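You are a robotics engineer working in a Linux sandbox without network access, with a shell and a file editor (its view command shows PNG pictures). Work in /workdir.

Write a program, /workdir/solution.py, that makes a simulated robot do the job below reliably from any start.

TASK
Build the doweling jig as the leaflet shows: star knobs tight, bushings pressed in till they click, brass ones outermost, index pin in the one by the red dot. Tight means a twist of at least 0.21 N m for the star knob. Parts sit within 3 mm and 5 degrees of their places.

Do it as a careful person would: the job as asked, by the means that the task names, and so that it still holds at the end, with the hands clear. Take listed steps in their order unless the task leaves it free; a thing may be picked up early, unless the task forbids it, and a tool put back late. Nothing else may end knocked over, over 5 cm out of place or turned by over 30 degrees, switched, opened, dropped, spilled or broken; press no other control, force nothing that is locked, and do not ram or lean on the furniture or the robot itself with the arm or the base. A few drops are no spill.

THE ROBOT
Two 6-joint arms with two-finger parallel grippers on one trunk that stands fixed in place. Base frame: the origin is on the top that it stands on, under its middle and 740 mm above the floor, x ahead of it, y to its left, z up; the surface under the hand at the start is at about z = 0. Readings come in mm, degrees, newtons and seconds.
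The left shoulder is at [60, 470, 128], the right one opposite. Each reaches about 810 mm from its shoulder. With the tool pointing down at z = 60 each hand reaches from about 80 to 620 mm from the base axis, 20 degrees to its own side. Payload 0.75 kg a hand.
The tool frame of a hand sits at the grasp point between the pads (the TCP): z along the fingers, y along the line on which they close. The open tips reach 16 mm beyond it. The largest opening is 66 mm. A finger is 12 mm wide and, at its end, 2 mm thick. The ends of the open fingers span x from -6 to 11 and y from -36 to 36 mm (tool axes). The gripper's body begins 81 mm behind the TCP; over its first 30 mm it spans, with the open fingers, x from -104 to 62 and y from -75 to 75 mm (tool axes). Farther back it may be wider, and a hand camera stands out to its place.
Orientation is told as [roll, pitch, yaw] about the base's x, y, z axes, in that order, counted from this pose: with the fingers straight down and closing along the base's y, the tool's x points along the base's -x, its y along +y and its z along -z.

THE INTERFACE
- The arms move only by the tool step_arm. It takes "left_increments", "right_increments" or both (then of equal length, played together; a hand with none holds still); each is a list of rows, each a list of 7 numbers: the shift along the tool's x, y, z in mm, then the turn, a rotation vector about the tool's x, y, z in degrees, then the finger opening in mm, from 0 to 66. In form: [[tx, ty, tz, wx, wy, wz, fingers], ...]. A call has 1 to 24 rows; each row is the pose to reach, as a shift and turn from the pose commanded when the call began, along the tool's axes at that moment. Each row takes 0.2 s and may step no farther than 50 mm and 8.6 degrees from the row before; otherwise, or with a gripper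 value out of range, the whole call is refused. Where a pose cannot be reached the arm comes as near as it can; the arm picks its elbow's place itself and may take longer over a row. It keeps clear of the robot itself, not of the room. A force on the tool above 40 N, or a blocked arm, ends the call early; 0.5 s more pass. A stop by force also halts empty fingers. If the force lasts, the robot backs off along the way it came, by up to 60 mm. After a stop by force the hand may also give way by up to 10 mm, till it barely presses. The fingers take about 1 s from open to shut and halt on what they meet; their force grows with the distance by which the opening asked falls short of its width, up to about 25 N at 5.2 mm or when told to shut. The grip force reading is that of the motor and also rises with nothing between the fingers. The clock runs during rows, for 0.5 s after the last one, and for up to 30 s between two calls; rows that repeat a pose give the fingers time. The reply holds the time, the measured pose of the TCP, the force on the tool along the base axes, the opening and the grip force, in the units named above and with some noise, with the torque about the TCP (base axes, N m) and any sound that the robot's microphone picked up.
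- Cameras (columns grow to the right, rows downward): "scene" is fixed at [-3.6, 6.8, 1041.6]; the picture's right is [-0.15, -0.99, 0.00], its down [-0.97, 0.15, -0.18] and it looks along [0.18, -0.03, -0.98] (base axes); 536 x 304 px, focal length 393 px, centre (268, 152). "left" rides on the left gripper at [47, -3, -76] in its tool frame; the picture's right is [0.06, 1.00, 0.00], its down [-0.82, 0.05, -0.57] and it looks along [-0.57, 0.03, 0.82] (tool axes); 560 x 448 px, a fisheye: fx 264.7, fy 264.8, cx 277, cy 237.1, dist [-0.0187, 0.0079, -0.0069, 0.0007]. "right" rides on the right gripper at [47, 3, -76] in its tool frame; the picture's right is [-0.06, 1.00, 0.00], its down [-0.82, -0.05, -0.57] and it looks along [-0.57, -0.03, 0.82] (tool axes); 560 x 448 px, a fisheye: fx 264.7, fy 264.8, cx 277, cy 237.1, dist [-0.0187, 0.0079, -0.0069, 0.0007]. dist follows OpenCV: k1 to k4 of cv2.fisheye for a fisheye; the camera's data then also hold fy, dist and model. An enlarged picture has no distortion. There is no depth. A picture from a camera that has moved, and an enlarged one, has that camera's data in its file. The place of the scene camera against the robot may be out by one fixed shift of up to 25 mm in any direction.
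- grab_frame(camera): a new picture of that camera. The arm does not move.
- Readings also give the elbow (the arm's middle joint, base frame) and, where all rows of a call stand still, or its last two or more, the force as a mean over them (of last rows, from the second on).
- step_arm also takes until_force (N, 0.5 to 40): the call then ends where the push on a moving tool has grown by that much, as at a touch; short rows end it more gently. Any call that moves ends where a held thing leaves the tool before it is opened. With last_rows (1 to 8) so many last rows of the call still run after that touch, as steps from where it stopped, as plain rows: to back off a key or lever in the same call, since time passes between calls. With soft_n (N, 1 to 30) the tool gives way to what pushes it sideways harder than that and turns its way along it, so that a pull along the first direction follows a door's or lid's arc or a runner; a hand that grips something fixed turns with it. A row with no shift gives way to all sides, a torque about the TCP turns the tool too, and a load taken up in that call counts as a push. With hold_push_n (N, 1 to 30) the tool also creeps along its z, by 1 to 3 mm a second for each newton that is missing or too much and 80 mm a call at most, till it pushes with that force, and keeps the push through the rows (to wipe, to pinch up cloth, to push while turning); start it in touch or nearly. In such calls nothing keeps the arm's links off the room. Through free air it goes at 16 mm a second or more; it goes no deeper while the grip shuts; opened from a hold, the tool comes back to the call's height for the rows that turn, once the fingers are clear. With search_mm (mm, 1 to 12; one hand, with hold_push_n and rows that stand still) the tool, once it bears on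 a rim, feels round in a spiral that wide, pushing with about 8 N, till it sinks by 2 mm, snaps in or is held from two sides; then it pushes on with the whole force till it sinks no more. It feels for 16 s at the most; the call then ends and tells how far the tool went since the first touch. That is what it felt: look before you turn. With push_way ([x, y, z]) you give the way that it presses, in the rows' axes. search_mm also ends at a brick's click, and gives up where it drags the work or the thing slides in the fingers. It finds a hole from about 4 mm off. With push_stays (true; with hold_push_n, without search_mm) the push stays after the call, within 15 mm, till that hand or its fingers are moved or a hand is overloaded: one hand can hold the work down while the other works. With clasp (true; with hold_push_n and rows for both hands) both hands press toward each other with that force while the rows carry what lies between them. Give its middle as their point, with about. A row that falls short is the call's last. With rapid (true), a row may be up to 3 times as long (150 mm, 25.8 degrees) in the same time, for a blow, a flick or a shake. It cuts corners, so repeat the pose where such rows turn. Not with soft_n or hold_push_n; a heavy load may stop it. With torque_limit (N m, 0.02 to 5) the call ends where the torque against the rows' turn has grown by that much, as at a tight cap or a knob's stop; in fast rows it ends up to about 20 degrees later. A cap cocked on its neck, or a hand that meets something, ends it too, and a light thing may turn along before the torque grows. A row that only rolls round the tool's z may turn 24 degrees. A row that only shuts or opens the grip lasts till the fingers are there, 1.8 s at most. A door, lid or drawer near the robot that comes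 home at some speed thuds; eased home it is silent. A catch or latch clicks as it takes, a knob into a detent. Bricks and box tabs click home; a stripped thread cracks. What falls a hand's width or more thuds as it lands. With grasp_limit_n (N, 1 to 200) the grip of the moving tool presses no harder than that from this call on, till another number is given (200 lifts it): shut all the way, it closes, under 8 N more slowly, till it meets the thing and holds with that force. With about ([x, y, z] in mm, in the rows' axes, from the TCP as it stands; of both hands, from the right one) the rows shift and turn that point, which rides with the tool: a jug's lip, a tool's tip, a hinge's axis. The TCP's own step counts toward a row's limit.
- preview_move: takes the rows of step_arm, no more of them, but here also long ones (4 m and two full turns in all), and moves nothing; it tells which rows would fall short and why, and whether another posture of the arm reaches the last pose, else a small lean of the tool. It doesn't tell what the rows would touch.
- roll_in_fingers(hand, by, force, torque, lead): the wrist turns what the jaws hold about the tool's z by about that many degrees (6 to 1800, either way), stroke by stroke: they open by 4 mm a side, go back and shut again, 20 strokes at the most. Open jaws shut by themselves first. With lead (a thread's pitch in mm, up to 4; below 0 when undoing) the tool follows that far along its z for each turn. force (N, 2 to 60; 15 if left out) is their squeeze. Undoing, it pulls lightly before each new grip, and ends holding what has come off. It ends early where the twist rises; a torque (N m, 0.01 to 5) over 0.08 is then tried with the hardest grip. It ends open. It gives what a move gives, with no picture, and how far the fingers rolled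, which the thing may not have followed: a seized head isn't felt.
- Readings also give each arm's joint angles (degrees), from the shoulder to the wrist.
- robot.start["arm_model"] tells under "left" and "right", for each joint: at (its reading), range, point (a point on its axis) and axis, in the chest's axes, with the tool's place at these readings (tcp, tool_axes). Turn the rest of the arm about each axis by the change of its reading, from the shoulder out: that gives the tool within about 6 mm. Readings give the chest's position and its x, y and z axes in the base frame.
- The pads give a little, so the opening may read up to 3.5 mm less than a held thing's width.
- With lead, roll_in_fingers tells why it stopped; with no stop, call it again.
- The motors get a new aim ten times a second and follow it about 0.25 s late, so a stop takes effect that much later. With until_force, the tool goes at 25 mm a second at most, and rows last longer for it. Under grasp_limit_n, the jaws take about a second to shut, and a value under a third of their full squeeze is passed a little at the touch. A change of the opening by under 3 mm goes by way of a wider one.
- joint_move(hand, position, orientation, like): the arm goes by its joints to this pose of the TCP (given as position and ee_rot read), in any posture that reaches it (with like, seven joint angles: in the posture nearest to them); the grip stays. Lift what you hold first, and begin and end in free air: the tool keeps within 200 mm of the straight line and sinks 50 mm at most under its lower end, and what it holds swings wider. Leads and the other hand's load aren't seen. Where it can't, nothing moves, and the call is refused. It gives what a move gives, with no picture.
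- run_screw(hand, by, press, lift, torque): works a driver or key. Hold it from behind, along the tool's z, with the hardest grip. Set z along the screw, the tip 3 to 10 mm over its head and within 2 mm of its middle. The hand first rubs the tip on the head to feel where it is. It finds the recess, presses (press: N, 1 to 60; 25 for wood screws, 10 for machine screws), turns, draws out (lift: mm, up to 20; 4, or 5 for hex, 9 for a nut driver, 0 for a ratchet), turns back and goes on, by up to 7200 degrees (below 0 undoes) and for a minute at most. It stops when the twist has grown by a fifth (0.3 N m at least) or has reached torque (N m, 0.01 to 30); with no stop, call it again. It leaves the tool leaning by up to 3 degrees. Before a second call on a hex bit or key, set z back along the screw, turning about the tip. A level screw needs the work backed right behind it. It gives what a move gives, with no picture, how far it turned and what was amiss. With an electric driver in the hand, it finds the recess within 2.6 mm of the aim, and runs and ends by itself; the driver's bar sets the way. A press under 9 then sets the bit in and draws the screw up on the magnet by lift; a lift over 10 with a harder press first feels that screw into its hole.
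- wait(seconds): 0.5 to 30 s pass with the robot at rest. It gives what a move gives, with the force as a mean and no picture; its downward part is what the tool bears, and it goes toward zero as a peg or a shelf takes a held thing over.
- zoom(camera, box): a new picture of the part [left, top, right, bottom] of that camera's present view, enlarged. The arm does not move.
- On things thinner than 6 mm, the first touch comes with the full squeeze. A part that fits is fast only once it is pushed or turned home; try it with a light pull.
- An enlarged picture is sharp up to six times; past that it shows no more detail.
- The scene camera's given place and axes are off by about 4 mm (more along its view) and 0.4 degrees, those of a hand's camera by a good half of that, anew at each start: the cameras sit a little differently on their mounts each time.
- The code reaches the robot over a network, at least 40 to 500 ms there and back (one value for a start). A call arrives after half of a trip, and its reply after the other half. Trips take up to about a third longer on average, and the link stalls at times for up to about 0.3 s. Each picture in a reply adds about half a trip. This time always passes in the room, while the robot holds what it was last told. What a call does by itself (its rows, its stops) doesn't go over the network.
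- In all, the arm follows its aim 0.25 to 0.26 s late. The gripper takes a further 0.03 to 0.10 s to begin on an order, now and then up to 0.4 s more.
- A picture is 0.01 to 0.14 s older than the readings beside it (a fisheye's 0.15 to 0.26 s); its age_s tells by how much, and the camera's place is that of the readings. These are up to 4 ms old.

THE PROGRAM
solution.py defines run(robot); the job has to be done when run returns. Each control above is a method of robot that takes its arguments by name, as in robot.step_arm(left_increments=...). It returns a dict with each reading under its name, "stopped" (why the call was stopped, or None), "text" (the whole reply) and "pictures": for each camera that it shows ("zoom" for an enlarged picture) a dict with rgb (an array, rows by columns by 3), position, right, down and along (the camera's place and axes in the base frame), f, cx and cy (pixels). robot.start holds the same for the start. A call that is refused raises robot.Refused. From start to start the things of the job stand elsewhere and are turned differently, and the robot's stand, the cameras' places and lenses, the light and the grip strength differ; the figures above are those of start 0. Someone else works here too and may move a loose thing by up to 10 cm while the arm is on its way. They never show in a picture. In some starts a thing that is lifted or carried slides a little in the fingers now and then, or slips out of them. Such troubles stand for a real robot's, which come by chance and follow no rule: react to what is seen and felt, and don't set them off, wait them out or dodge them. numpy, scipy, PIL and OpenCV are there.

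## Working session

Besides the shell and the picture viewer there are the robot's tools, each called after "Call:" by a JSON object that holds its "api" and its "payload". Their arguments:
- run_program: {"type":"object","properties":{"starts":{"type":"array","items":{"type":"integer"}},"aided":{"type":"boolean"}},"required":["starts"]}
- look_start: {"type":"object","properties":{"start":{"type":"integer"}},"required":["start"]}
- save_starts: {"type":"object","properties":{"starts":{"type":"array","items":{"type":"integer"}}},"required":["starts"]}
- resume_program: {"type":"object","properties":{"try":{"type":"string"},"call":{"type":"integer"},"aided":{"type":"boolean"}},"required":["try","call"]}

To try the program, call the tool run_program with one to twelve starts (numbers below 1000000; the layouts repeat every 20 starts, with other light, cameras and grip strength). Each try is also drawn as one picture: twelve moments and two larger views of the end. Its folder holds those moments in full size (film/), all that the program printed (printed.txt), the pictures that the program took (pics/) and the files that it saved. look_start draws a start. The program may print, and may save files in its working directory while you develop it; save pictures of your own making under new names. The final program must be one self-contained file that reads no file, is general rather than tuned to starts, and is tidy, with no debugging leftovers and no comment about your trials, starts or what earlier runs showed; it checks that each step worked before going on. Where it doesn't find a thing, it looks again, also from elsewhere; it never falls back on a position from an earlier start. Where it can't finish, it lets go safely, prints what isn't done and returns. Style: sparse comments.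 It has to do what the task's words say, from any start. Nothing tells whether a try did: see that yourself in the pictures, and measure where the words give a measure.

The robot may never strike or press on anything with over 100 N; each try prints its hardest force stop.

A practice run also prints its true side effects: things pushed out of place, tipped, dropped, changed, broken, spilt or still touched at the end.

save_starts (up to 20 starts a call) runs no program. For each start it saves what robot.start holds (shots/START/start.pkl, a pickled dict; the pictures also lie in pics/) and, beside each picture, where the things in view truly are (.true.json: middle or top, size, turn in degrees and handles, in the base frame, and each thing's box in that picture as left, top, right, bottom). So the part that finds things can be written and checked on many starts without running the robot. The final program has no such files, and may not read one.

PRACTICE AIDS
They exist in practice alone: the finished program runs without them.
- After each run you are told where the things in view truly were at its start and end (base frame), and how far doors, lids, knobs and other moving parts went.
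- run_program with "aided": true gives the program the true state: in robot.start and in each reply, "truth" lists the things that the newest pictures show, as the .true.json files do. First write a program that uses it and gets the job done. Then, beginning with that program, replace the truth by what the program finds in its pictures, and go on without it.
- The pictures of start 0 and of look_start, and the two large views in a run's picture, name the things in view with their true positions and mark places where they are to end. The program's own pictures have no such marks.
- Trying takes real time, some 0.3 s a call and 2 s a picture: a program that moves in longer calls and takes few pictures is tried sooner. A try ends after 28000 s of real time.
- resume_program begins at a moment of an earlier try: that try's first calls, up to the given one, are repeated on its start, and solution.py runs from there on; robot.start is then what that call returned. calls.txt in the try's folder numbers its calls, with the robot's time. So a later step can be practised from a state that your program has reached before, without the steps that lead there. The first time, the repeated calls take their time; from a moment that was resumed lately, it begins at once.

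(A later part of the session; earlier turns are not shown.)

```bash
cd /workdir; cat src/f_*.py src/g_*.py src/h_*.py
```

```text
# ---------------------------------------------------------------- the cell

NUDGED = doubt([4, 4, 0.05], [0.02, 0.02, 3])
SLID = doubt([2.5, 0.4, 2.5], [1.5, 7, 3])
EXACT, FAIR, ROUGH = doubt(0.1, 0.03), doubt(0.5, 0.15), doubt(1.5, 0.4)


class Cell:
    """The robot, its cameras and the parts."""

    def __init__(self, robot):
        self.robot, self.belief, self.parts = robot, Belief(), []
        self.left, self.right = self.arms = [Arm(self, side) for side in ("left", "right")]
        self.fixtures = [(POLE, np.eye(4))] + [(ARM_BASE, flat(*arm.shoulder[:2], 0)) for arm in self.arms]
        self.wall, self.clicks = self.right.shoulder[1] - 85, 0

    def add(self, kind, name=None):
        self.parts.append(Part(self.belief, kind, name or kind.name))
        return self.parts[-1]

    def solids(self, skip=()):
        return self.fixtures + [(part.shape, part.T) for part in self.parts if part.placed and part not in skip]

    def call(self, name, **arguments):
        try:
            reply = getattr(self.robot, name)(**arguments)
        except self.robot.Refused as refusal:
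            raise Trouble(f"{name} was refused: {refusal}") from refusal
        if "left_position" in reply:
            for arm in self.arms:
                arm.read(reply)
            heard = reply["text"].partition("heard:")[2].partition("\n")[0]
            self.clicks += "snap" in heard or "click" in heard
        return reply

    def picture(self, arm, around=None):
        """A picture from a hand: the whole view, or one enlarged to hold these points."""
        if around is None:
            view = View(self.call("grab_frame", camera=arm.side)["pictures"][arm.side])
        else:
            lens = arm.fisheye
            uv = lens.project(apply(inv(arm.camera().T), around))
            half = np.clip(np.ptp(uv, axis=0).max() / 2 + 12, 48, 200)
            middle = np.clip((uv.min(0) + uv.max(0)) / 2, half, np.array([lens.w, lens.h]) - half)
            box = [int(x) for x in (*(middle - half), *(middle + half))]
            view = View(self.call("zoom", camera=arm.side, box=box)["pictures"]["zoom"])
        view.arm, view.q, view.white = arm, arm.q, arm.white
        view.opening = arm.opening + (1.5 if arm.held else 0)
        return view

    def screen(self, view, skip=(), slack=-0.3):
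        """A test for points, in the camera's frame, that the fingers or other things cover."""
        camera, mount = view.arm.camera(view.q).T, self.belief.value[view.arm.side, "mount"]
        others = Group([(shape, inv(camera) @ T) for shape, T in self.solids(skip)])
        return lambda X: behind_fingers(mount[:3, 3], apply(mount, X), view.opening) | others.hides(np.zeros(3), X, slack)

    def take_in(self, view, part, fit, noise=EXACT):
        self.belief.observe(lambda: view.arm.camera(view.q).inverse() @ part.frame(), fit.T, fit.H, fit.b, noise)

    def match(self, view, part, upset=None, least=0.5, noise=EXACT):
        """Refines a part's pose by its edges and its company's, allowing for an `upset` of it.
        False: it isn't there; None: it is out of view."""
        group = [part] + [other for other in part.company if other.known and other.root is part.root]
        shape = Group([(other.shape, inv(part.T) @ other.T) for other in group])
        guess, hidden = view.arm.camera(view.q).inverse() @ part.frame(), self.screen(view, group)
        cov = self.belief.cov(guess) + doubt(0.23, 0.04) + noise
        fit = best_fit(view, shape, guess.T, cov, hidden)
        if fit is None:
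            return None
        if upset is not None and (fit.quality < 0.88 or fit.surprise > 15):
            moves = guess.J[:, self.belief.rows[part.root]]
            other = best_fit(view, shape, guess.T, cov + moves @ upset @ moves.T, hidden)
            if other.bears_out(least) and other.merit > fit.merit + 0.05:
                self.belief.loosen(part.root, upset)
                fit = other
        if fit.bears_out(least):
            self.take_in(view, part, fit, noise)
        return fit.bears_out(least)

    def trial(self, view, kind, guess, noise, aimed=50.0, skip=()):
        """Fits a shape at a guessed frame whose bearing in this view is good to `aimed` mm."""
        seen = view.arm.camera(view.q).inverse() @ guess
        cov = self.belief.cov(seen) + noise
        ray, H = unit(inv(seen.T)[:3, 3]), np.zeros((6, 6))
        H[:3, :3] = (np.eye(3) - np.outer(ray, ray)) / aimed ** 2
        return best_fit(view, kind.shape, seen.T, cov, self.screen(view, skip), np.linalg.inv(np.linalg.inv(cov) + H))

    def find_fingers(self, view):
        """Learns from the fingertips how the camera sits on its hand."""
        def predict():
            return self.belief.frame((view.arm.side, "mount")).inverse()
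        guess = predict()
        fit = best_fit(view, finger_shape(view.opening), guess.T, self.belief.cov(guess) + doubt(0.2, 0.05),
                       lambda X: np.zeros(len(X), bool))
        if fit is not None and fit.bears_out(0.5):
            self.belief.observe(predict, fit.T, fit.H, fit.b, doubt(0.25, 0.3))


# ---------------------------------------------------------------- finding things

def ring(lx, ly, z, step):
    return Shape().box(lx, ly, z, z).edges(UP, step)[0][::2]


def grid(xs, ys, z):
    return np.stack(np.meshgrid(xs, ys, [z], indexing="ij"), -1)[:, :, 0]


def peaks(score, size, least, count):
    found = np.argwhere((score == ndimage.maximum_filter(score, size)) & (score > least))
    return sorted(map(tuple, found), key=lambda index: -score[index])[:count]


class Scan:
    """A wide picture, to be searched for what the known things do not explain."""

    def __init__(self, cell, view, skip=()):
        self.cell, self.view, self.skip = cell, view, skip
        self.refresh()
        bright, yellow, red = view.colours()
        light = bright / np.median(bright[self.free > 0])
        paper = np.clip((light - 1) / 0.25, -1, 1) + np.clip(yellow / 0.03 + 1, -1, 1)
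        features = {"shade": 0.5 * np.log(bright + 10), "yellow": 3 * yellow, "red": 3 * red, "paper": paper / 2,
                    "wood": np.clip(yellow / 0.06, -1, 1), "brown": np.clip(red / 0.08, -1, 1)}
        self.features = {name: image.astype(np.float16) for name, image in features.items()}

    def refresh(self):
        view = self.view
        self.camera = view.arm.camera(view.q).T
        uv = grid(np.arange(1, view.w, 4), np.arange(1, view.h, 4), 0)[..., :2].reshape(-1, 2)
        rays = view.rays(uv)
        sink = np.maximum(-rays @ self.camera[2, :3], 0.15)
        free = view.shows(uv, 6) & ~self.cell.screen(view, self.skip, -4)(rays * (self.camera[2, 3] / sink)[:, None])
        free = cv2.erode(free.reshape(-1, len(range(1, view.h, 4))).T.astype(np.float32), np.ones((2, 2)))
        self.free = cv2.resize(free, (view.w, view.h), interpolation=cv2.INTER_NEAREST)

    def at(self, X, names, reach):
        """These features at points of the room, and last whether the points are in sight."""
        image = np.dstack([self.features[name] * self.free for name in names] + [self.free]).astype(np.float32)
        near = np.linalg.norm((X - self.camera[:3, 3])[..., :2], axis=-1, keepdims=True) < reach
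        return self.view.sample(image, self.view.project(apply(inv(self.camera), X))) * near

    def specks(self, z=6.0):
        """Small things on the table: how plainly each shows, where it is, its hue and where it was seen from."""
        xs, ys = (c + np.arange(-420, 421, 2.0) for c in self.camera[:2, 3])
        image, score = self.at(grid(xs, ys, z), ["shade", "yellow", "red"], 410), 0
        for r in (3.5, 5.5, 8.0):
            inner, outer = cv2.GaussianBlur(image, (0, 0), 0.45 * r), cv2.GaussianBlur(image, (0, 0), 1.2)
            around = np.stack([np.roll(outer, np.rint((1.3 * r + 3) * np.array([np.cos(a), np.sin(a)])).astype(int),
                                       (0, 1)) for a in np.arange(12) * np.pi / 6])
            seen = around[..., 3] > 0.97
            contrast = np.sort(np.where(seen, np.linalg.norm((around - inner)[..., :3], axis=-1), 9), 0)[2]
            bare = np.where(seen, around[..., 1], 0).sum(0) < 0.03 * seen.sum(0)
            score = np.maximum(score, contrast * (inner[..., 3] > 0.97) * (seen.sum(0) > 7) * bare)
        found = []
        for i, j in peaks(score, 17, 0.15, 8):
            hue = "red" if image[i, j, 2] > 0.45 else "yellow" if image[i, j, 1] > 0.2 else "grey"
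            found.append((score[i, j], np.array([xs[i], ys[j], z]), hue, self.camera[:3, 3]))
        return found


def pooled(scans, X, name, reach):
    """A feature's mean over all scans that show the points, and whether any does."""
    total = sum(scan.at(X, [name], reach) for scan in scans)
    return total / np.maximum(total[..., 1:], 1)


def hunt(scans, name, inside, outside, yaws, reach=520.0, span=((-60, 620), (-600, 600)), step=4.0):
    """The places, best first, where a feature is high at the inside points and low at the outside ones."""
    pad = int(np.linalg.norm(outside[:, :2], axis=1).max() / step) + 2
    xs, ys = (np.arange(lo - pad * step, hi + pad * step, step) for lo, hi in span)
    layers = {z: pooled(scans, grid(xs, ys, z), name, reach) for z in {*inside[:, 2], *outside[:, 2]}}
    n, m, scores = len(xs) - 2 * pad, len(ys) - 2 * pad, []
    for yaw in yaws:
        score = 0
        for sign, points in ((1, inside), (-1, outside)):
            cells = np.rint(points @ yawed(yaw).T / step).astype(int) + pad
            total = sum(layers[z][i:i + n, j:j + m] for z, (i, j, _) in zip(points[:, 2], cells)) / len(points)
            score = score + np.where(total[..., 1] > 0.65, sign * total[..., 0] / (0.3 + 0.7 * total[..., 1]), -9)
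        scores.append(score)
    scores = np.array(scores)
    return [(scores[:, i, j].max(), flat(xs[i + pad], ys[j + pad], 0, yaws[scores[:, i, j].argmax()]))
            for i, j in peaks(scores.max(0), int(pad * 0.7) * 2 + 1, 0.6, 3)]


def hunt_slabs(scans, name, lx, ly, top):
    inside = np.vstack([ring(lx - 10, ly - 10, z, lx / 8) for z in (0.2 * top, 0.8 * top)])
    outside = ring(lx + 12 + top, ly + 12 + top, top / 2, lx / 16)
    return hunt(scans, name, inside, outside, np.arange(0, 180, 4))


def hunt_leaflets(scans):
    sides = [(0, y, z) for z in (10, 70, 140) for y in (-1, 1)]
    inside = apply(SLOPE, [(0, y, z) for z in (6, 70, 140) for y in np.linspace(-203, 203, 9)])
    outside = np.vstack([[(-8, y, 0) for y in np.linspace(-200, 200, 14)],
                         *(apply(SLOPE, np.multiply(sides, [1, y, 1])) for y in (219, 235))])
    return hunt(scans, "paper", inside.round(), outside.round(), np.arange(-30, 31, 2), 700, ((280, 640), (-400, 900)))


# ---------------------------------------------------------------- moving about

CRUISE, FAR_EDGE = 84.0, 600.0
OPEN_SPOTS = list(product((210.0, 290.0), (0.0, -130.0, 130.0, -250.0, 250.0)))
LEANS = (0, 10, -10, 20, -20, 30, -30, 45, -45)
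UNFIT = 90.0


class Mover(Cell):
    """Chooses poses and ways that keep the hands clear of things."""

    def room(self, X, skip=()):
        """How far each point keeps from the things and the walls."""
        room = np.minimum(X[..., 1] - self.wall, FAR_EDGE - X[..., 0])
        for shape, T in self.solids(skip):
            room = np.minimum(room, shape.distance(apply(inv(T), X)))
        return room

    def costs(self, arm, poses, opening, skip=()):
        """How awkward these poses of the hand are; from UNFIT on they won't do."""
        hand = hand_cloud(opening)
        X = np.array([apply(T, hand) for T in poses])
        room = np.minimum(self.room(X, skip), 4 * X[..., 2] + 4).min(1)
        slack = np.array([arm.slack(T) for T in poses])
        roll = np.array([max(abs(arm.roll(T)), abs(arm.posture(T)[3])) for T in poses])
        lean = np.array([180 - tilt_of(T) for T in poses])
        forearm = np.array([np.linspace(arm.posture(T)[0], apply(T, [0, 0, -HAND]), 9) for T in poses])
        missed = [sum(25 if differ(T, other, 70, 40) else 75 for other in arm.missed if apart(T, other) < 40) for T in poses]
        return (2.5 * lack(room, 9) + 0.3 * lack(slack, 20) + 0.02 * roll + 0.5 * lean + missed
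                + 100 * ((room < 1) | (slack < 0) | (roll > 164) | (lean > 62) | (POLE.distance(forearm).min(1) < 50)))

    def travel(self, arm, goal, opening=None):
        self.park(self.left if arm is self.right else self.right)
        self.cross(arm, goal, opening)

    def park(self, arm):
        if not arm.parked:
            self.cross(arm, facing([310, np.sign(arm.shoulder[1]) * 410, 215], 0))
        arm.parked = True

    def cross(self, arm, goal, opening=None):
        """Up, across and down to the goal."""
        X, start, arm.parked = hand_cloud(max(arm.asked, opening or 0)), arm.T, False
        if arm.held:
            X = np.vstack([X, apply(arm.held.local, arm.held.shape.cloud())])
        a, b = (arm.eased(raised(T, lack(apply(T, X)[:, 2].min(), CRUISE))) for T in (start, goal))
        routes = [[start, goal]] * bool(apart(start, goal) < 70) + [[start, a, b, goal]]
        for spot in sorted(OPEN_SPOTS, key=lambda p: apart(flat(*p, 0), a) + apart(flat(*p, 0), b)):
            p = [*spot, max(a[2, 3], b[2, 3])]
            routes.append([start, a, *(facing(p, arm.bearing(p) + arm.roll(T)) for T in (a, b)), b, goal])
        best = None
        for route in routes:
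            path = [start] + [arm.eased(T) for A, B in pairwise(route) for T in arm.line(A, B)[1:]]
            room = self.room(np.array([apply(T, X) for T in path]), [arm.held]).min(1)
            squeeze = lack(room.min(), min(room[0] - 2, room[-1] - 2, 12))
            if best is None or squeeze < best[0] - 1:
                best = squeeze, path
            if not squeeze:
                break
        arm.follow(best[1], opening=opening, rest=2)
        if np.linalg.norm(gap(arm.T, best[1][-1])[:3]) > 12:
            arm.missed.append(goal)
            raise Trouble(f"the {arm.side} arm fell short of {goal[:3, 3].round()}")

    def overlook(self, arm, X, z):
        """Takes the hand to about this height, where its camera sees the points well."""
        middle, poses, extra = X.mean(0), [], []
        inward = unit([250 - middle[0], 0.5 * arm.shoulder[1] - middle[1], 0])
        for shift, roll in product((0, 50, 110), range(-135, 136, 45)):
            p = np.array([*middle[:2], z]) + shift * inward
            heading = arm.bearing(p) + roll
            poses.append(arm.eased(facing(p + 20 * yawed(heading)[:, 0], heading)))
            extra.append(0.15 * shift + 60 * (1 - arm.shown(poses[-1], X)) + 0.02 * abs(roll - arm.roll(arm.T)))
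        costs = self.costs(arm, poses, OPEN, [arm.held]) + extra
        self.travel(arm, poses[costs.argmin()], None if arm.held else OPEN)

    def nearest_arm(self, p):
        holding = [arm for arm in self.arms if arm.held and np.linalg.norm((p - arm.shoulder)[:2]) < 640]
        return min(holding or self.arms, key=lambda arm: np.linalg.norm(p - arm.shoulder))

    def best_turn(self, arm, part, grip, target):
        """The cost and the turn about its own axis with which a part, gripped so, is best set at the target."""
        turns = range(0, 360, part.kind.period if part.kind.big else 15)
        poses = [target @ flat(0, 0, part.kind.clearance(grip) + 0.5, deg) @ inv(grip) for deg in turns]
        costs = self.costs(arm, poses, part.kind.opening, [part])
        return costs.min(), turns[costs.argmin()]

    def best_grasp(self, part, target, most):
        """The arm and the grip, leaning by `most` at the most, that serve best to take a part to the target, or None."""
        kind, T, options = part.kind, part.T, []
        level, tips = np.arctan2(T[2, 1], T[2, 0]) / DEG * (tilt_of(T) > 40), hand_cloud(kind.opening)[:12]
        for arm, lean in product(self.arms, (lean for lean in LEANS if abs(lean) <= most)):
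            if np.linalg.norm((T[:3, 3] - arm.shoulder)[:2]) > 720 or any(cost < abs(lean) for cost, *_ in options):
                continue
            turns = level + np.arange(0, 360, min(kind.period, 180) or 15)
            poses = [T @ flat(0, 0, 0, deg) @ inv(kind.grip(lean)) for deg in turns]
            X = np.array([apply(P, tips) for P in poses])
            lifts = np.minimum(lack(np.minimum(self.room(X, [part]), X[..., 2]).min(1), 1.3), 4)
            poses = [raised(P, mm) for P, mm in zip(poses, lifts)]
            costs = self.costs(arm, poses, kind.opening, [part]) + [40 * abs(P[2, 1]) * (not kind.big) for P in poses]
            for k in np.argsort(costs)[:1 + kind.big]:
                grip = inv(poses[k]) @ T
                onward = self.best_turn(arm, part, grip, target)[0] if costs[k] < UNFIT else UNFIT
                if onward < UNFIT:
                    options.append((costs[k] + onward, arm, grip))
        return min(options, key=lambda option: option[0])[1:] if options else None
```

```bash
cd /workdir; cat src/i_*.py
```

```text
# ---------------------------------------------------------------- looking round

VANTAGES = [(300, 400, 105), (170, 130, 70), (330, 300, 20), (250, 130, -30), (60, 160, -80), (200, 200, -115)]
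# The plate on its rests, on the bench, leaning on a thing or on top of one: height, rolls, spread.
PLATE_LIES = [(21, [0], doubt([50, 50, 4], [6, 2.5, 4])), (PLATE_H, [0], doubt([50, 50, 0.3], [0.3, 0.3, 4])),
              (27, [-30, 30], doubt([50, 50, 5], [8, 4, 4])), (45, [0], doubt([50, 50, 9], [10, 7, 4]))]
BENCH_X, BENCH_Y = np.arange(-100, 640, 4.0), np.arange(-620, 620, 4.0)


def bench_cell(p):
    return round((p[0] - BENCH_X[0]) / 4), round((p[1] - BENCH_Y[0]) / 4)


class Finder(Mover):
    """Finds the parts, and learns from them how the hands truly stand."""

    def __init__(self, robot):
        super().__init__(robot)
        self.block, self.fence, self.plate, self.stand, self.pin = map(self.add, (BLOCK, FENCE, PLATE, STAND, PIN))
        self.washers, self.knobs = [self.add(WASHER) for _ in range(2)], [self.add(KNOB) for _ in range(2)]
        self.steel = [self.add(BUSHING, "steel bushing") for _ in STEEL_X]
        self.brass = [self.add(BUSHING, "brass bushing") for _ in BRASS_X]
        self.clutter = np.zeros((len(BENCH_X), len(BENCH_Y)), bool)

    @property
    def jig(self):
        """The part that shows where the jig is."""
        return self.plate if self.plate.known and self.plate.parent is self.fence else self.fence

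    def vantage(self, arm, x, y, roll):
        side = np.sign(arm.shoulder[1])
        p = [x, side * y, 290]
        self.travel(arm, arm.eased(facing(p, arm.bearing(p) + side * roll)), None if arm.held else OPEN)
        return self.picture(arm)

    def survey(self):
        slabs, scans = (self.block, self.fence, self.plate), []
        for arm in (self.right, self.left):
            for vantage in VANTAGES:
                view = self.vantage(arm, *vantage)
                if vantage is VANTAGES[0]:
                    self.find_fingers(view)
                for part in slabs:
                    if part.known:
                        self.match(view, part, least=0.85, noise=ROUGH)
                scans.append(Scan(self, view))
                for part in slabs:
                    if not part.known:
                        self.spot_slab(scans[-1], part, 0.9, ROUGH)
        for scan, part in product(scans[::-1], slabs):
            if part.known:
                self.match(scan.view, part, least=0.85, noise=FAIR)
        self.map_bench(scans)
        for part in slabs:
            self.locate(part)
        self.clutter |= self.footprint(PLATE, self.plate.T)
        self.find_washers(scans)
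        self.find_bushings()
        self.find_loose(scans, [part for part in (*self.knobs, self.pin) if not part.known], [])

    def map_bench(self, scans):
        """Notes the leaflets, the wall and the wooden rests."""
        for scan in scans:
            scan.refresh()
        self.fixtures += [(LEAFLET, T) for score, T in hunt_leaflets(scans) if score > 0.8]
        for scan in scans:
            scan.refresh()
        ys = np.arange(-520, -900, -6.0)
        total = pooled(scans[:len(VANTAGES)], grid(np.arange(200, 520, 8.0), ys, 0), "wood", 600).sum(0)
        tone = total[:, 0] / (total[:, 1] + 1e-3)
        self.wall = min(self.wall, ys[np.argmax(tone > tone[0] / 2)] + 20)
        wood, seen = np.moveaxis(pooled(scans, grid(BENCH_X, BENCH_Y, 8), "wood", 330), 2, 0)
        self.clutter = ndimage.binary_opening((seen > 0.9) & (wood > np.median(wood[seen > 0.9]) + 0.5), np.ones((2, 2)))

    @staticmethod
    def footprint(kind, T):
        return kind.shape.distance(apply(inv(T), grid(BENCH_X, BENCH_Y, T[2, 3] - 3))) < 2

    def spot_slab(self, scan, part, least, noise=EXACT):
        """Looks for the block, the stand, the fence or the plate in one wide picture."""
        face = self.jig if part is self.fence else part
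        kind, on_part = face.kind, np.eye(4) if face is part else face.local
        lies = [(kind.height if face is part else FENCE_H + PLATE_H, [0], doubt([50, 50, 0.2], [0.1, 0.1, 4]))]
        if part is self.plate:
            lies = PLATE_LIES[:1 if part.last is None else None]
        lx, ly, _ = 2 * kind.shape.boxes[0][1]
        found = []
        for top, rolls, spread in lies:
            for score, T in hunt_slabs([scan], "brown" if kind is PLATE else "wood", lx, ly, top):
                if part.last is not None and abs(yaw_of(inv(part.last) @ T)) > 90:
                    T = T @ flat(0, 0, 0, 180)
                for deg, roll in product(range(0, kind.period, 180), rolls * bool(score > 1.0)):
                    guess = raised(T, top) @ pose(R=yawed(deg) @ turn([roll * DEG, 0, 0]))
                    found.append((self.trial(scan.view, kind, guess, spread, 8), guess, spread))
        fit, guess, spread = max((entry for entry in found if entry[0]), key=lambda entry: entry[0].merit, default=[None] * 3)
        if fit and fit.bears_out(least - 0.1 * (face is not part)):
            part.put(None, guess @ inv(on_part), spread)
            self.take_in(scan.view, face, fit, noise)
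            scan.refresh()
        elif fit and fit.bears_out(0.65):
            part.last = scan.camera @ fit.T

    def face_plate(self, view):
        """Only its holes tell which way round the plate lies."""
        straight, turned = (self.trial(view, PLATE, self.plate.frame() @ flat(0, 0, 0, deg), doubt(2, 1), skip=[self.plate])
                            for deg in (0, 180))
        if straight and turned and turned.quality > straight.quality + 0.08:
            self.plate.turn(180)

    def adopt(self, view, part, parent, guesses, spread, least):
        """Takes the part to be at the best of these poses on its parent, if the picture bears that out.
        A small part that was lost may lie in many ways, so it has to pass a second, closer look."""
        best = 0
        for T in guesses:
            axes = adjoint(pose(R=T[:3, :3].T))
            own = axes @ spread @ axes.T
            fit = self.trial(view, part.kind, parent.frame() @ T if parent else Frame(T), own)
            if fit and fit.bears_out(least) and fit.count > 25 and fit.merit > best:
                if self.may_be(view, part, view.arm.camera(view.q).T @ fit.T):
                    best, found = fit.merit, (T, own, fit)
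        if best:
            part.put(parent, *found[:2])
            self.take_in(view, part, found[2])
        if best and part.last is not None and not part.kind.big:
            self.overlook(view.arm, part.cloud(), part.T[2, 3] + 55)
            part.known = bool(self.match(self.close_up(view.arm, part), part, least=part.kind.plain - 0.08))
        return part.known

    def may_be(self, view, part, T):
        """A part's outline counts only where no other small part is known, and the pin's only where it is red."""
        others = [other for other in self.parts if other.placed and other is not part and not other.kind.big]
        if not part.kind.big and any(np.linalg.norm((other.T - T)[:3, 3]) < 9 for other in others):
            return False
        return part.kind is not PIN or np.median(self.tint(view, T @ pose(PIN.mark), [2])[1]) > 0.1

    def tint(self, view, T, radii):
        """Yellowness and redness on rings round a part's top."""
        X = [r * yawed(deg)[0] for r in radii for deg in range(0, 360, 15)]
        uv = view.project(apply(inv(view.arm.camera(view.q).T) @ T, X))
        return view.sample(np.dstack(view.colours()[1:]), uv[None])[0].T

    def find_washers(self, scans):
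        for _, T in hunt_slabs(scans, "wood", 90, 40, STAND.height):
            guess = raised(T, STAND.height)
            arm, X = self.nearest_arm(T[:3, 3]), apply(guess, 1.3 * STAND.shape.cloud())
            self.overlook(arm, X, 150)
            view = self.picture(arm, X)
            if self.adopt(view, self.stand, None, [guess], doubt([8, 8, 0.3], [0.1, 0.1, 5]), 0.6):
                for washer, x in zip(self.washers, PEGS_X):
                    self.adopt(view, washer, self.stand, [pose([x, 0, PEG_H])], doubt([1, 1, 0.5], 1), 0.5)
                return

    def find_bushings(self):
        """Sorts the bushings in the block by colour. Glare bleaches brass, so it may take several views."""
        arm, bushings = self.nearest_arm(self.block.T[:3, 3]), self.steel + self.brass
        seats, play = [pose([x, y, HEAD_H]) for x, y in POCKETS], doubt([0.5, 0.5, 0.3], 1)
        quality, top, whole = np.zeros((3, len(seats)))
        for shift in (0, -60, 60):
            self.overlook(arm, self.block.cloud() + shift * self.block.T[:3, 0], 190)
            self.sight(arm, self.block)
            view = self.picture(arm, self.block.cloud())
            self.match(view, self.block)
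            for k, seat in enumerate(seats):
                head = pose([*seat[:2, 3], PIN_STANDS - 0.7])
                if np.median(self.tint(view, self.block.T @ head, [3])[1]) > 0.15:
                    if not self.pin.known:
                        self.adopt(view, self.pin, self.block, [head], doubt([0.7, 0.7, 1], 1.5), 0.4)
                    continue
                fit = self.trial(view, BUSHING, self.block.frame() @ seat, play, skip=bushings)
                if fit and fit.count > 25 and fit.quality > 0.4:
                    quality[k] = max(quality[k], fit.quality)
                    top[k] = max(top[k], np.median(self.tint(view, self.block.T @ seat, [6.3])[0]))
                    whole[k] = max(whole[k], np.percentile(self.tint(view, self.block.T @ seat, [3, 4.5, 6, 7.5])[0], 80))
            filled = sorted(np.argsort(-quality)[:len(bushings)], key=lambda k: top[k] + whole[k])
            print("   pockets", quality.round(2).tolist(), top.round(2).tolist(), whole.round(2).tolist())
            if quality[filled].min() > 0.55 and np.diff((top + whole)[filled])[len(self.steel) - 1] > 0.2:
                break
        for part, k in zip(bushings, filled):
            if quality[k]:
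                part.put(self.block, seats[k], play)

    def find_loose(self, scans, parts, tried):
        """Looks closely at the likeliest specks in these scans, but for those already tried, till the parts are found."""
        def merit(speck):
            near = any(part.last is not None and apart(part.last, pose(speck[1])) < 125 for part in parts)
            return speck[0] + 0.15 * near - 0.2 * wooden[bench_cell(speck[1])]
        for scan in scans:
            scan.refresh()
        enough, wooden = len(tried) + 4 + len(parts), ndimage.binary_dilation(self.clutter, iterations=5)
        specks = [speck for scan in scans for speck in scan.specks() if -50 < speck[1][0] < 560 and abs(speck[1][1]) < 560]
        for _, p, hue, eye in sorted(specks, key=merit, reverse=True):
            wanted = [part for part in parts if not part.known and (part.kind is PIN) == (hue == "red")]
            if not wanted or len(tried) >= enough:
                continue
            part, kind, arm, guesses = wanted[0], wanted[0].kind, self.nearest_arm(p), []
            for T in kind.standing() + kind.lying() * (part.last is not None):
                mark = apply(T, kind.mark)
                guesses.append(pose(eye + (p - eye) * (mark - eye)[2] / (p - eye)[2] - mark) @ T)
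            p = apply(guesses[-1], kind.mark)
            if self.room(p) < 3 or any(np.linalg.norm((p - other)[:2]) < 18 for other in tried):
                continue
            if hue != "yellow" or (part in self.brass and not wooden[bench_cell(p)]):
                tried.append(p)
                self.overlook(arm, ball(p, 30), 150)
                view = self.picture(arm, np.vstack([ball(apply(T, kind.mark), 42) for T in guesses]))
                self.adopt(view, part, None, guesses, doubt([9, 9, 0.5], [2.5, 2.5, 8]), 0.55 if part.last is None else kind.plain)

    def find_near(self, part):
        """Looks for a part that stuck, perhaps askew, near where it was last."""
        kind, arm, X = part.kind, self.nearest_arm(part.last[:3, 3]), apply(part.last, part.shape.cloud())
        self.overlook(arm, X, part.last[2, 3] + 110)
        view = self.picture(arm, np.vstack([ball(p, 20) for p in X]))
        guesses = [raised(part.last, -mm) for mm in (0, 15, 30) if part.last[2, 3] - mm > kind.height - 3]
        if not kind.big:
            foot = pose([0, 0, -kind.height])
            guesses += [raised(part.last, 5) @ foot @ pose(R=turn(20 * DEG * yawed(deg)[0])) @ inv(foot) for deg in range(0, 360, 60)]
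        spread = doubt([3, 3, 6], [5, 4, 2] if kind.big else [8, 8, 8])
        self.adopt(view, part, None, guesses, spread, max(kind.plain, 0.6 + 0.18 * kind.big))

    def find_atop(self, part):
        """Looks for a small part that fell on the jig, the block or the stand."""
        kind = part.kind
        poses = sum(map(kind.standing, kind.stows), kind.standing())
        bases = [base for base in (self.jig, self.block, self.stand) if base.placed]
        for base in sorted(bases, key=lambda base: apart(base.T, part.last)):
            arm, (lx, ly, _) = self.nearest_arm(base.T[:3, 3]), base.shape.boxes[0][1]
            for x in np.linspace(-lx, lx, 2 * round(lx / 35) + 1)[1::2]:
                X = ball(apply(base.T, [x, 0, 10]), 60)
                self.overlook(arm, X, base.T[2, 3] + 130)
                self.sight(arm, base)
                spots = product((x - 17, x + 17), np.linspace(-ly, ly, 2 * round(ly / 17) + 1)[1::2], [0])
                guesses = [pose(spot) @ T for spot in spots for T in poses]
                if self.adopt(self.picture(arm, X), part, base, guesses, doubt([10, 10, 0.5], [1, 1, 8]), max(kind.plain, 0.7)):
                    return part.hand_to(None, EXACT)

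    def find(self, part):
        """Looks for a lost part where it was last, then from all round."""
        p = np.array([250.0, 0, 0]) if part.last is None else part.last[:3, 3]
        arms, tried = sorted(self.arms, key=lambda arm: arm is not self.nearest_arm(p)), []
        if part.last is not None and part.kind.entry and p[2] < 100:
            self.find_near(part)
        for arm, vantage in [(arms[0], None), *product(arms, VANTAGES)]:
            if part.known:
                return
            if vantage:
                view = self.vantage(arm, *vantage)
            else:
                self.overlook(arm, ball(p * [1, 1, 0], 120), 250)
                view = self.picture(arm)
            if part.kind.big:
                on_top = part is self.plate or (part is self.fence and self.jig is self.plate)
                self.spot_slab(Scan(self, view, self.parts * on_top), part, 0.82 if vantage else 0.72)
            else:
                self.find_loose([Scan(self, view)], [part], tried)
                if not (vantage or part.known or part.last is None):
                    self.find_atop(part)
        if not part.known:
            raise Trouble(f"the {part.name} is nowhere to be seen")

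    def locate(self, part):
        if not part.placed:
            self.find(part.root if part.known else part)

    def close_up(self, arm, part):
        return self.picture(arm, None if part.kind.big else np.vstack([ball(p, 9) for p in part.cloud()]))

    def sight(self, arm, part):
        """Makes sure that a part is where it is thought to be, and measures it."""
        view = self.close_up(arm, part)
        if not self.match(view, part, NUDGED):
            (part.root if part.kind.big else part).lose()
            raise Trouble(f"the {part.name} is not where it was")
        return view
```

```bash
cd /workdir; cat src/b_*.py; cat devtail.py; cat off.py; cat ed.py
```

```text
# ---------------------------------------------------------------- shapes

class Shape:
    """Edges to look for and solids that hide them or stand in the way, in a part's own frame."""

    def __init__(self):
        self.lines, self.loops, self.barrels = [], [], []
        self.boxes, self.drums = [], []

    def solid(self, lo, hi, at=np.eye(4)):
        self.boxes.append((np.array(lo, float), np.array(hi, float), inv(at)))
        return self

    def box(self, lx, ly, z0, z1):
        corners = [(-lx / 2, -ly / 2), (lx / 2, -ly / 2), (lx / 2, ly / 2), (-lx / 2, ly / 2)]
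        for a, b in zip(corners, corners[1:] + corners[:1]):
            self.lines += [((*a, z1), (*b, z1)), ((*a, z0), (*b, z0)), ((*a, z0), (*a, z1))]
        return self.solid((*corners[0], z0), (*corners[2], z1))

    def drum(self, x, y, r, z0, z1):
        self.drums.append((np.array([x, y], float), r, z0, z1))
        return self

    def rim(self, x, y, z, r, lobes=0.0, smooth=False):
        """A level ring; a smooth one shows only where it is the outline."""
        self.loops.append((np.array([x, y, z], float), r, lobes, smooth))
        return self

    def lathe(self, x, y, profile, smooth=()):
        """A turned part, given as (radius, height) from its foot up."""
        for r, z in profile:
            self.rim(x, y, z, r, smooth=z in smooth)
        for (r0, z0), (r1, z1) in zip(profile, profile[1:]):
            if z1 > z0:
                self.drum(x, y, min(r0, r1), z0, z1)
            if r0 == r1:
                self.barrels.append((np.array([x, y], float), r0, z0, z1))
        return self

    def edges(self, eye, step):
        """Points and tangents about `step` mm apart, as seen from `eye`."""
        lines = list(self.lines)
        for c, r, z0, z1 in self.barrels:
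            d = eye[:2] - c
            if np.linalg.norm(d) > r > step / 5:
                half = np.arccos(r / np.linalg.norm(d))
                for a in np.arctan2(d[1], d[0]) + np.array([-half, half]):
                    p = c + r * np.array([np.cos(a), np.sin(a)])
                    lines.append(((*p, z0), (*p, z1)))
        X, T = [np.zeros((0, 3))], [np.zeros((0, 3))]
        for a, b in lines:
            a, b = np.array(a, float), np.array(b, float)
            n = max(1, int(np.linalg.norm(b - a) / step))
            X.append(a + (np.arange(n)[:, None] + 0.5) / n * (b - a))
            T.append(np.tile(unit(b - a), (n, 1)))
        for c, r, lobes, smooth in self.loops:
            a = np.linspace(0, 2 * np.pi, max(int(14 * min(r / step, 1)), int(2 * np.pi * r / step)), endpoint=False)
            a = a[:len(a) * (len(a) > 5)]
            if smooth:
                a = a[np.c_[np.cos(a), np.sin(a)] @ (eye - c)[:2] < r]
            out, along = np.c_[np.cos(a), np.sin(a), 0 * a], np.c_[-np.sin(a), np.cos(a), 0 * a]
            radius = (r + lobes * np.cos(6 * a))[:, None]
            X.append(c + radius * out)
            T.append(unit(radius * along - (6 * lobes * np.sin(6 * a))[:, None] * out))
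        return np.vstack(X), np.vstack(T)

    def cloud(self):
        """Points that mark out the shape."""
        rims = [c + r * yawed(a)[0] for c, r, _, _ in self.loops for a in range(0, 360, 60 if r > 7 else 120)]
        feet = [(*c, z0) for c, _, z0, _ in self.drums]
        edges = [p for a, b in self.lines for p in np.linspace(a, b, int(np.linalg.norm(np.subtract(a, b)) / 22) + 1)]
        return np.array(rims + feet + edges)

    def hides(self, eye, X, slack=0.15):
        """Which of the points X lie behind this shape's solids."""
        d = X - eye + 1e-9
        hidden = np.zeros(len(X), bool)
        for lo, hi, T in self.boxes:
            t0, t1 = ((side - apply(T, eye)) / (d @ T[:3, :3].T) for side in (lo + slack, hi - slack))
            enter, leave = np.minimum(t0, t1).max(1), np.maximum(t0, t1).min(1)
            hidden |= (enter < leave) & (enter < 1) & (leave > 0)
        for c, r, z0, z1 in self.drums:
            o = eye[:2] - c
            a, b = (d[:, :2] ** 2).sum(1), d[:, :2] @ o
            root = np.sqrt(np.maximum(b * b - a * (o @ o - (r - slack) ** 2), 0))
            t0, t1 = (z0 + slack - eye[2]) / d[:, 2], (z1 - slack - eye[2]) / d[:, 2]
            enter = np.maximum((-b - root) / a, np.minimum(t0, t1))
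            leave = np.minimum((-b + root) / a, np.maximum(t0, t1))
            hidden |= (enter < leave) & (enter < 1) & (leave > 0)
        return hidden

    def distance(self, X):
        """How far the points X lie outside the solids."""
        beyond = [np.maximum(lo - apply(T, X), apply(T, X) - hi) for lo, hi, T in self.boxes]
        beyond += [np.stack([np.linalg.norm(X[..., :2] - c, axis=-1) - r,
                             np.maximum(z0 - X[..., 2], X[..., 2] - z1)], -1) for c, r, z0, z1 in self.drums]
        return np.min([np.linalg.norm(np.maximum(b, 0), axis=-1) + np.minimum(b.max(-1), 0) for b in beyond], 0)


class Group:
    """Several shapes, each at its pose, seen as one."""

    def __init__(self, members):
        self.members = members

    def edges(self, eye, step):
        found = [(T, *shape.edges(apply(inv(T), eye), step)) for shape, T in self.members]
        return np.vstack([apply(T, X) for T, X, _ in found]), np.vstack([along @ T[:3, :3].T for T, _, along in found])

    def hides(self, eye, X, slack=0.15):
        return np.any([shape.hides(apply(inv(T), eye), apply(inv(T), X), slack) for shape, T in self.members], 0)


# A part's frame sits in the middle of its top face (the fence's: of its wood).
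FENCE_H, STUD_H, STUD_X = 30.0, 22.5, 108.0
PLATE_H, STUD_Y, SEAT_Y, DOT_X = 12.0, 11.0, -16.5, -100.0
STEEL_X, BRASS_X = (-16.0, 16.0, -48.0, 48.0), (80.0, -80.0)
HEAD_H, PIN_HEAD_H, PIN_STANDS, PITCH = 9.0, 18.0, 16.7, 1.25
STAND_H, PEGS_X, PEG_H = 10.0, (-25.0, 25.0), 16.0
POCKETS = list(product((-75.0, -25.0, 25.0, 75.0), (-26.0, 26.0)))
TIP_Z, TIP_X, OPEN = 16.0, (9.1, -0.9), 66.0


@dataclass(eq=False)
class Kind:
    """A sort of part. It looks the same every `period` degrees (0: round), is gripped `depth` below its top,
    has to be drawn `draw` out of its store and meets its seat `entry` above its final place, with the fingers
    at most `lean` off its axis. Once fallen, it may lie at `tilts` or stick in a thing, standing out by `stows`,
    and counts as found where a share `plain` of its edges shows."""
    name: str
    shape: Shape
    height: float
    period: float = 0.0
    width: float = 0.0
    depth: float = 0.0
    draw: float = 8.0
    entry: float = 0.0
    offset: float = 3.5
    sunk: float = 0.0
    lean: float = 45.0
    tilts: tuple = ()
    stows: tuple = ()
    plain: float = 0.7

    @property
    def opening(self):
        return min(1.3 * self.width + 6, OPEN)

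    @property
    def big(self):
        return self.period >= 180

    def clearance(self, grip):
        """How far above its seat the part has to stay for the fingertips to keep off what lies below."""
        tips = apply(inv(grip), [(x, 0, TIP_Z) for x in TIP_X])
        return lack(tips[:, 2].min() + self.height - self.sunk, 1.5)

    def grip(self, lean):
        """The part's pose between fingers that lean by so many degrees against its axis."""
        pad = min(self.depth / 2, 4)
        return pose([self.offset, 0, TIP_Z - pad], turn([0, lean * DEG, 0]) @ TOOL_DOWN) @ pose([0, 0, self.depth - pad])

    def suits(self, grip):
        """Whether the part can be set in when it lies so between the fingers."""
        off = grip[:3, 3] - self.grip(0)[:3, 3]
        if self.lean == 0 and np.linalg.norm(off[:2]) > 3:
            return False
        return 180 - tilt_of(grip) < self.lean + 4 and (not self.period or abs(off[2]) < 0.28 * max(self.depth, 16))

    @property
    def mark(self):
        """The point at which it shows most."""
        return np.array([0, 0, -min(self.height, PIN_HEAD_H) / 2])

    def standing(self, top=None):
        return [flat(0, 0, top or self.height, deg) for deg in range(0, self.period or 1, 20)]

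    def lying(self):
        """Its poses on the ground when it has toppled, with its mark over the origin."""
        poses = []
        for tilt, deg in product(self.tilts, range(0, 360, 24)):
            R = yawed(deg) @ turn([0, tilt * DEG, 0]) @ yawed(self.period / 2)
            poses.append(pose([*(-R @ self.mark)[:2], -(self.shape.cloud() @ R[2]).min()], R))
        return poses


def fence_shape():
    shape = Shape().box(259.8, 35.8, 1 - FENCE_H, 0)
    for x in (-STUD_X, STUD_X):
        shape.lathe(x, 0, [(3.95, 0), (3.95, STUD_H - 1), (3.05, STUD_H)])
    return shape


def plate_shape():
    shape = Shape().box(260, 58, -PLATE_H, 0).rim(DOT_X, SEAT_Y, 0, 5)
    for x in (-STUD_X, STUD_X):
        shape.rim(x, STUD_Y, 0, 4.3)
    for x in STEEL_X + BRASS_X:
        shape.rim(x, SEAT_Y, 0, 6.1)
    return shape


def knob_shape():
    shape = Shape().rim(0, 0, 0, 14.22, 1.08).rim(0, 0, -1.5, 15.92, 1.17, True).rim(0, 0, -11.4, 15.92, 1.17)
    return shape.drum(0, 0, 14.7, -11.4, -1.5).drum(0, 0, 13.2, -11.4, 0).drum(0, 0, 9, -24, -11.4)


def bushing_shape():
    profile = [(5.3, -21), (6, -20), (6, -HEAD_H), (8.5, -HEAD_H), (8.5, -0.8), (7.7, 0)]
    return Shape().lathe(0, 0, profile).rim(0, 0, 0, 5.0)


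def pin_shape():
    profile = [(2.9, -47), (3.95, -46.2), (3.95, -PIN_HEAD_H), (7.5, 1 - PIN_HEAD_H), (7.5, -2.1), (6, 0)]
    return Shape().lathe(0, 0, profile, smooth=[-2.1])


def washer_shape():
    return Shape().lathe(0, 0, [(12.1, -3.7), (12.1, -0.4), (11.7, 0)], smooth=[-0.4]).rim(0, 0, 0, 4.4)


def stand_shape():
    shape = Shape().box(90, 40, -STAND_H, 0)
    for x in PEGS_X:
        shape.drum(x, 0, 4, 0, PEG_H - 5)
    return shape


FENCE = Kind("fence", fence_shape(), FENCE_H, 180, width=36, depth=20)
PLATE = Kind("plate", plate_shape(), PLATE_H, 360, width=58, depth=10, draw=25, entry=STUD_H)
WASHER = Kind("washer", washer_shape(), 4, width=24, depth=5, entry=STUD_H - PLATE_H, tilts=(30,), stows=(PEG_H,))
KNOB = Kind("star knob", knob_shape(), 24, 60, width=30, depth=16, entry=STUD_H - PLATE_H - 4, offset=0, lean=0,
            tilts=(62, 90), stows=(33,), plain=0.58)
BUSHING = Kind("bushing", bushing_shape(), 21, width=17, depth=7, draw=17, entry=PLATE_H, sunk=PLATE_H, lean=20,
               tilts=(90,), stows=(HEAD_H,))
PIN = Kind("index pin", pin_shape(), 47, width=15, depth=13, draw=36, entry=47 - PIN_STANDS, tilts=(90,),
           stows=(PIN_STANDS, PIN_STANDS + HEAD_H), plain=0.45)
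BLOCK = Kind("bushing block", Shape().box(200, 100, -35.5, 0), 36, 180)
STAND = Kind("washer stand", stand_shape(), STAND_H, 180)

# The leaflet leans back from its frame, which sits in the middle of its front edge.
SLOPE = pose(R=turn([0, 22 * DEG, 0]))
LEAFLET = Shape().solid((0, -210, 0), (60, 210, 286), SLOPE).solid((110, -210, 0), (193, 210, 120))
POLE = Shape().drum(0, 0, 48, 0, 55).drum(-4, 0, 36, 0, 115).solid((-90, -20, 110), (10, 20, 420))
ARM_BASE = Shape().drum(0, 0, 108, 0, 22).drum(0, 0, 68, 0, 150).solid((-200, -60, 0), (0, 60, 60))


def finger_lines(opening, side):
    """The outline of a fingertip as its own hand's camera sees it: flank, end, inner edge."""
    y = side * opening / 2
    front, back = np.array([TIP_X[0], y, TIP_Z]), np.array([TIP_X[1], y, TIP_Z])
    heel = front + [0, side * 1.9, 0]
    flank, inner = np.array([0.197, side * 0.444, -1]), np.array([-0.349, side * 0.097, -1])
    return [(heel + 22 * flank, heel + 1.5 * flank), (front - [0.7, 0, 0], back + [0.7, 0, 0]),
            (back + 1.5 * inner, back + 35 * inner)]


def finger_shape(opening):
    shape = Shape()
    shape.lines = finger_lines(opening, -1) + finger_lines(opening, 1)
    return shape


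def behind_fingers(eye, X, opening):
    """Which points, in the tool's frame, the fingers cover."""
    rays = unit(X - eye)
    hidden = np.zeros(len(X), bool)
    for side in (-1, 1):
        inside = np.array([3, side * (opening / 2 + 3), 0]) - eye
        normals = [unit(np.cross(a - eye, b - eye)) for a, b in finger_lines(opening, side)]
        flank, end, inner = (rays @ normal * np.sign(inside @ normal) > -0.006 for normal in normals)
        hidden |= (flank | (rays @ [-0.82, 0, -0.57] > 0.02)) & end & inner
    return hidden


def hand_cloud(opening):
    """Points on the fingers and on the gripper's body, in the tool's frame."""
    fingers = [(x, side * y, TIP_Z - s) for s in (0, 6, 13, 22, 34, 50, 70) for side in (-1, 1)
               for x in np.linspace(TIP_X[1] - 0.35 * min(s, 50), TIP_X[0] + 0.2 * s, 3)
               for y in (opening / 2, opening / 2 + 2 + 0.45 * min(s, 60))]
    body = [(x, y, z) for x in np.linspace(-104, 62, 8) for y in np.linspace(-75, 75, 7) for z in (-81, -125)
            if x in (-104, 62) or abs(y) == 75]
    wrist = [(x, y, z) for x in (-45, 45) for y in (-45, 45) for z in (-170, -220)]
    return np.array(fingers + body + wrist + [(60, 0, -70)])
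# ---- development harness
import pickle, os, time, sys, traceback, copyreg, builtins
np.set_printoptions(suppress=True, linewidth=200, precision=1)
LOG = []; TAP = None; _out = open('detail.txt', 'w')
_print = builtins.print
def print(*a, **k):
    _print(*a, **k, file=_out); _out.flush()
    if a and not str(a[0]).startswith(' '): _print('#%d' % TAP.n, *a, **k)
class Tap:
    def __init__(s, robot):
        s.r = robot; s.start = robot.start; s.Refused = robot.Refused; s.n = 0; s.last = robot.start
    def __getattr__(s, name):
        if name.startswith('__'): raise AttributeError(name)
        def f(**k):
            s.n += 1
            r = getattr(s.r, name)(**k)
            e = {a: b for a, b in r.items() if a != 'pictures'}
            e['cams'] = {c: {a: b for a, b in p.items() if a != 'rgb'} for c, p in r.get('pictures', {}).items()}
            LOG.append((name, k, e))
            if 'left_position' in r:
                s.last = r
                tail = [l for l in r['text'].split('chest axes')[-1].split('\n')[1:] if l.strip() and 'stops so far' not in l and not l.startswith('stopped')]
                if tail: print('  #%d %s: %s' % (s.n, name, ' | '.join(tail)[:300]))
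            if r.get('stopped'): print('  #%d %s STOP: %s' % (s.n, name, r['stopped'][:120]))
            return r
        return f
_bf = best_fit
def best_fit(view, shape, T, cov, hidden, spread=None):
    fit = _bf(view, shape, T, cov, hidden, spread)
    view.__dict__.setdefault('fits', []).append(fit)
    return fit
def fitinfo(f): return 'none' if f is None else 'q%.2f n%d s%.0f' % (f.quality, f.count, f.surprise)
_match = Cell.match
def _m(self, view, part, *a, **k):
    cam = lambda: view.arm.camera(view.q).T
    before = inv(cam()) @ part.T; n = len(view.__dict__.get('fits', []))
    ok = _match(self, view, part, *a, **k)
    d = cam()[:3, :3] @ ((inv(cam()) @ part.T)[:3, 3] - before[:3, 3])
    if ok is not None: print('  #%d match %s %s' % (view.n, part.name, 'ok ' if ok else 'BAD'), ' / '.join(map(fitinfo, view.fits[n:])), d, *(['grip', part.local[:3, 3], 'tilt %.1f' % (180 - tilt_of(part.local))] if isinstance(part.parent, Arm) else []))
    draw_fits(view)
    return ok
Cell.match = _m
_trial = Cell.trial
def _t(self, view, kind, *a, **k):
    f = _trial(self, view, kind, *a, **k); print('  #%d trial %s' % (view.n, kind.name), fitinfo(f)); draw_fits(view); return f
Cell.trial = _t
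_pic = Cell.picture
def _p(self, *a, **k):
    v = _pic(self, *a, **k); v.n = TAP.n; return v
Cell.picture = _p
def draw_fits(v):
    im = v.rgb[:, :, ::-1].copy()
    for f in v.fits:
        if f is None or not f.count: continue
        for u, m in zip(v.project(apply(f.T, f.X)), f.met):
            cv2.circle(im, tuple(int(x) for x in np.round(u * 16)), 14, (0, 255, 0) if m > .5 else (0, 0, 255), -1, cv2.LINE_AA, 4)
    cv2.imwrite('fit%04d.jpg' % v.n, im)
def report(arm, T, tip, tag):
    d = apply(arm.T, tip) - apply(T, tip); print('  #%d' % TAP.n, tag, d, gap(T, arm.T)[3:] / DEG, 'F', arm.force, 'w', arm.opening)
class Pick(pickle.Pickler):
    def persistent_id(s, o):
        if isinstance(o, Tap): return 'robot'
        if isinstance(o, type) and globals().get(o.__name__) is o and o.__module__ == Cell.__module__: return 'class ' + o.__name__
        if isinstance(o, (Shape, Kind)):
            for k, v in globals().items():
                if v is o: return 'class ' + k
                if isinstance(v, Kind) and v.shape is o: return 'shape ' + k
class Unpick(pickle.Unpickler):
    def persistent_load(s, p): return TAP if p == 'robot' else globals()[p[6:]] if p[:5] == 'class' else globals()[p[6:]].shape
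def checkpoint(obj, tag):
    with open('ck_%s.pkl' % tag, 'wb') as f:
        p = Pick(f); p.dispatch_table = {c: (lambda o: (copyreg._reconstructor, (type(o), object, None), o.__dict__)) for c in globals().values() if isinstance(c, type) and c.__module__ == Cell.__module__}
        p.dump((TAP.n, obj))
def restore(path):
    n, obj = Unpick(open(path, 'rb')).load(); TAP.n = n
    return obj
RESUME = None; UNTIL = 99
_persist, _recover, _init, _steps, _run = Job.persist, Job.recover, Job.__init__, Job.steps, run
def _ps(self, step, *a):
    self.stepno = getattr(self, 'stepno', -1) + 1
    if self.stepno >= UNTIL: raise Trouble('dev stop')
    checkpoint(self, str(TAP.n)); print(' == step %d %s call %d t %.0f' % (self.stepno, step.__name__, TAP.n, TAP.last['t']))
    r = _persist(self, step, *a)
    if self.stepno == 0: print('  found', [(p.name[:7], p.T[:3, 3].round().astype(int).tolist()) if p.known else (p.name, None) for p in self.parts], 'wall', self.wall, 'leaflets', [(T[:2, 3], round(yaw_of(T))) for s, T in self.fixtures[3:]])
    return r
def _rc(self):
    checkpoint(self, '%d_r' % TAP.n); _recover(self)
def _in(self, robot):
    if not RESUME: return _init(self, robot)
    old = restore(RESUME); self.__dict__ = old.__dict__
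    for arm in self.arms: arm.cell = self
    self.first = self.stepno; self.stepno -= 1
    if RESUME.endswith('_r.pkl'): _recover(self)
Job.persist, Job.recover, Job.__init__ = _ps, _rc, _in
Job.steps = lambda self: _steps(self)[getattr(self, 'first', 0):]
def run(robot):
    global TAP
    TAP = Tap(robot); t0 = time.time()
    LOG.append(('start', {}, {a: b for a, b in robot.start.items() if a != 'pictures'}))
    LOG[0][2]['cams0'] = {c: {a: b for a, b in p.items() if a != 'rgb'} for c, p in robot.start.get('pictures', {}).items()}
    try:
        _run(TAP)
    except Exception:
        print(traceback.format_exc()[-900:])
    finally:
        pickle.dump(LOG, open('log.pkl', 'wb'))
        print('sim %.0f s' % TAP.last.get('t', 0), 'real %.0f s' % (time.time() - t0), 'cpu %.0f s' % time.process_time())
"""offline: load a checkpoint and pictures of a run"""
import pickle,sys,glob,os
_src=''.join(open(f).read() for f in sorted(glob.glob('/workdir/src/[a-z]_*.py')))
exec(_src)
np.set_printoptions(suppress=True,linewidth=200,precision=2)
class Fake:
    Refused=ValueError
    def grab_frame(s,camera): return s.reply
    def zoom(s,camera,box): return s.reply
FAKE=Fake()
class Unpick(pickle.Unpickler):
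    def persistent_load(s,p): return FAKE if p=='robot' else globals()[p[6:]] if p[:5]=='class' else globals()[p[6:]].shape
def ck(run,tag): return Unpick(open(f'runs/{run}/ck_{tag}.pkl','rb')).load()[1]
_logs={}
def log(run):
    if run not in _logs: _logs[run]=pickle.load(open(f'runs/{run}/log.pkl','rb'))
    return _logs[run]
def picfile(run,n):
    fs=sorted((f for f in glob.glob(f'runs/{run}/pics/*.png') if not f.split('/')[-1].startswith('000_')),key=lambda f:int(f.split('/')[-1].split('_')[0]))
    total=sum(bool(x[2].get('cams')) for x in log(run)); fs=fs[len(fs)-total:] if len(fs)>total else fs
    return fs[sum(bool(x[2].get('cams')) for x in log(run)[:n])]
def pic(job,run,n,base=0):
    L=log(run); name,k,e=L[n-base]; last=next(x[2] for x in L[n-base::-1] if 'left_position' in x[2])
    for arm in job.arms: arm.read(last)
    (c,cam),=e['cams'].items(); f=picfile(run,n-base)
    FAKE.reply={'pictures':{x:dict(cam,rgb=cv2.imread(f)[:,:,::-1]) for x in ('left','right','zoom')}}
    return job.picture(job.left if k['camera']=='left' else job.right)
def overlay(v,fits,k=1):
    im=cv2.resize(v.rgb,None,fx=k,fy=k,interpolation=cv2.INTER_CUBIC)[:,:,::-1].copy()
    for f in fits:
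        if f is None or not f.count: continue
        for u,m in zip(v.project(apply(f.T,f.X)),f.met):
            cv2.circle(im,tuple(int(x) for x in np.round(((u+.5)*k-.5)*16)),14,(0,255,0) if m>.5 else (0,0,255),-1,cv2.LINE_AA,4)
    return im
def sheet(ims,nc,out='view/a.png',maxw=1300):
    h=max(i.shape[0] for i in ims); w=max(i.shape[1] for i in ims)
    ims=[cv2.copyMakeBorder(i,0,h-i.shape[0],0,w-i.shape[1],0) for i in ims]
    while len(ims)%nc: ims.append(ims[0]*0)
    m=np.vstack([np.hstack(ims[i:i+nc]) for i in range(0,len(ims),nc)]); s=min(1,maxw/m.shape[1],maxw/m.shape[0])
    cv2.imwrite(out,cv2.resize(m,None,fx=s,fy=s,interpolation=cv2.INTER_AREA))
def info(f): return 'none' if f is None else 'q%.2f n%d s%.0f'%(f.quality,f.count,f.surprise)
def sub(f,a,b):
    f=[x for x in __import__('glob').glob('/workdir/src/%s_*.py'%f)][0] if len(f)==1 else f
    s=open(f).read(); assert s.count(a)==1,(f,a[:70],s.count(a)); open(f,'w').write(s.replace(a,b))
def cut(f,a,b,new):
    f=[x for x in __import__('glob').glob('/workdir/src/%s_*.py'%f)][0] if len(f)==1 else f
    s=open(f).read(); assert s.count(a)==1,(f,a,s.count(a)); i=s.index(a); j=s.index(b,i+1) if b else len(s); open(f,'w').write(s[:i]+new+s[j:])
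```

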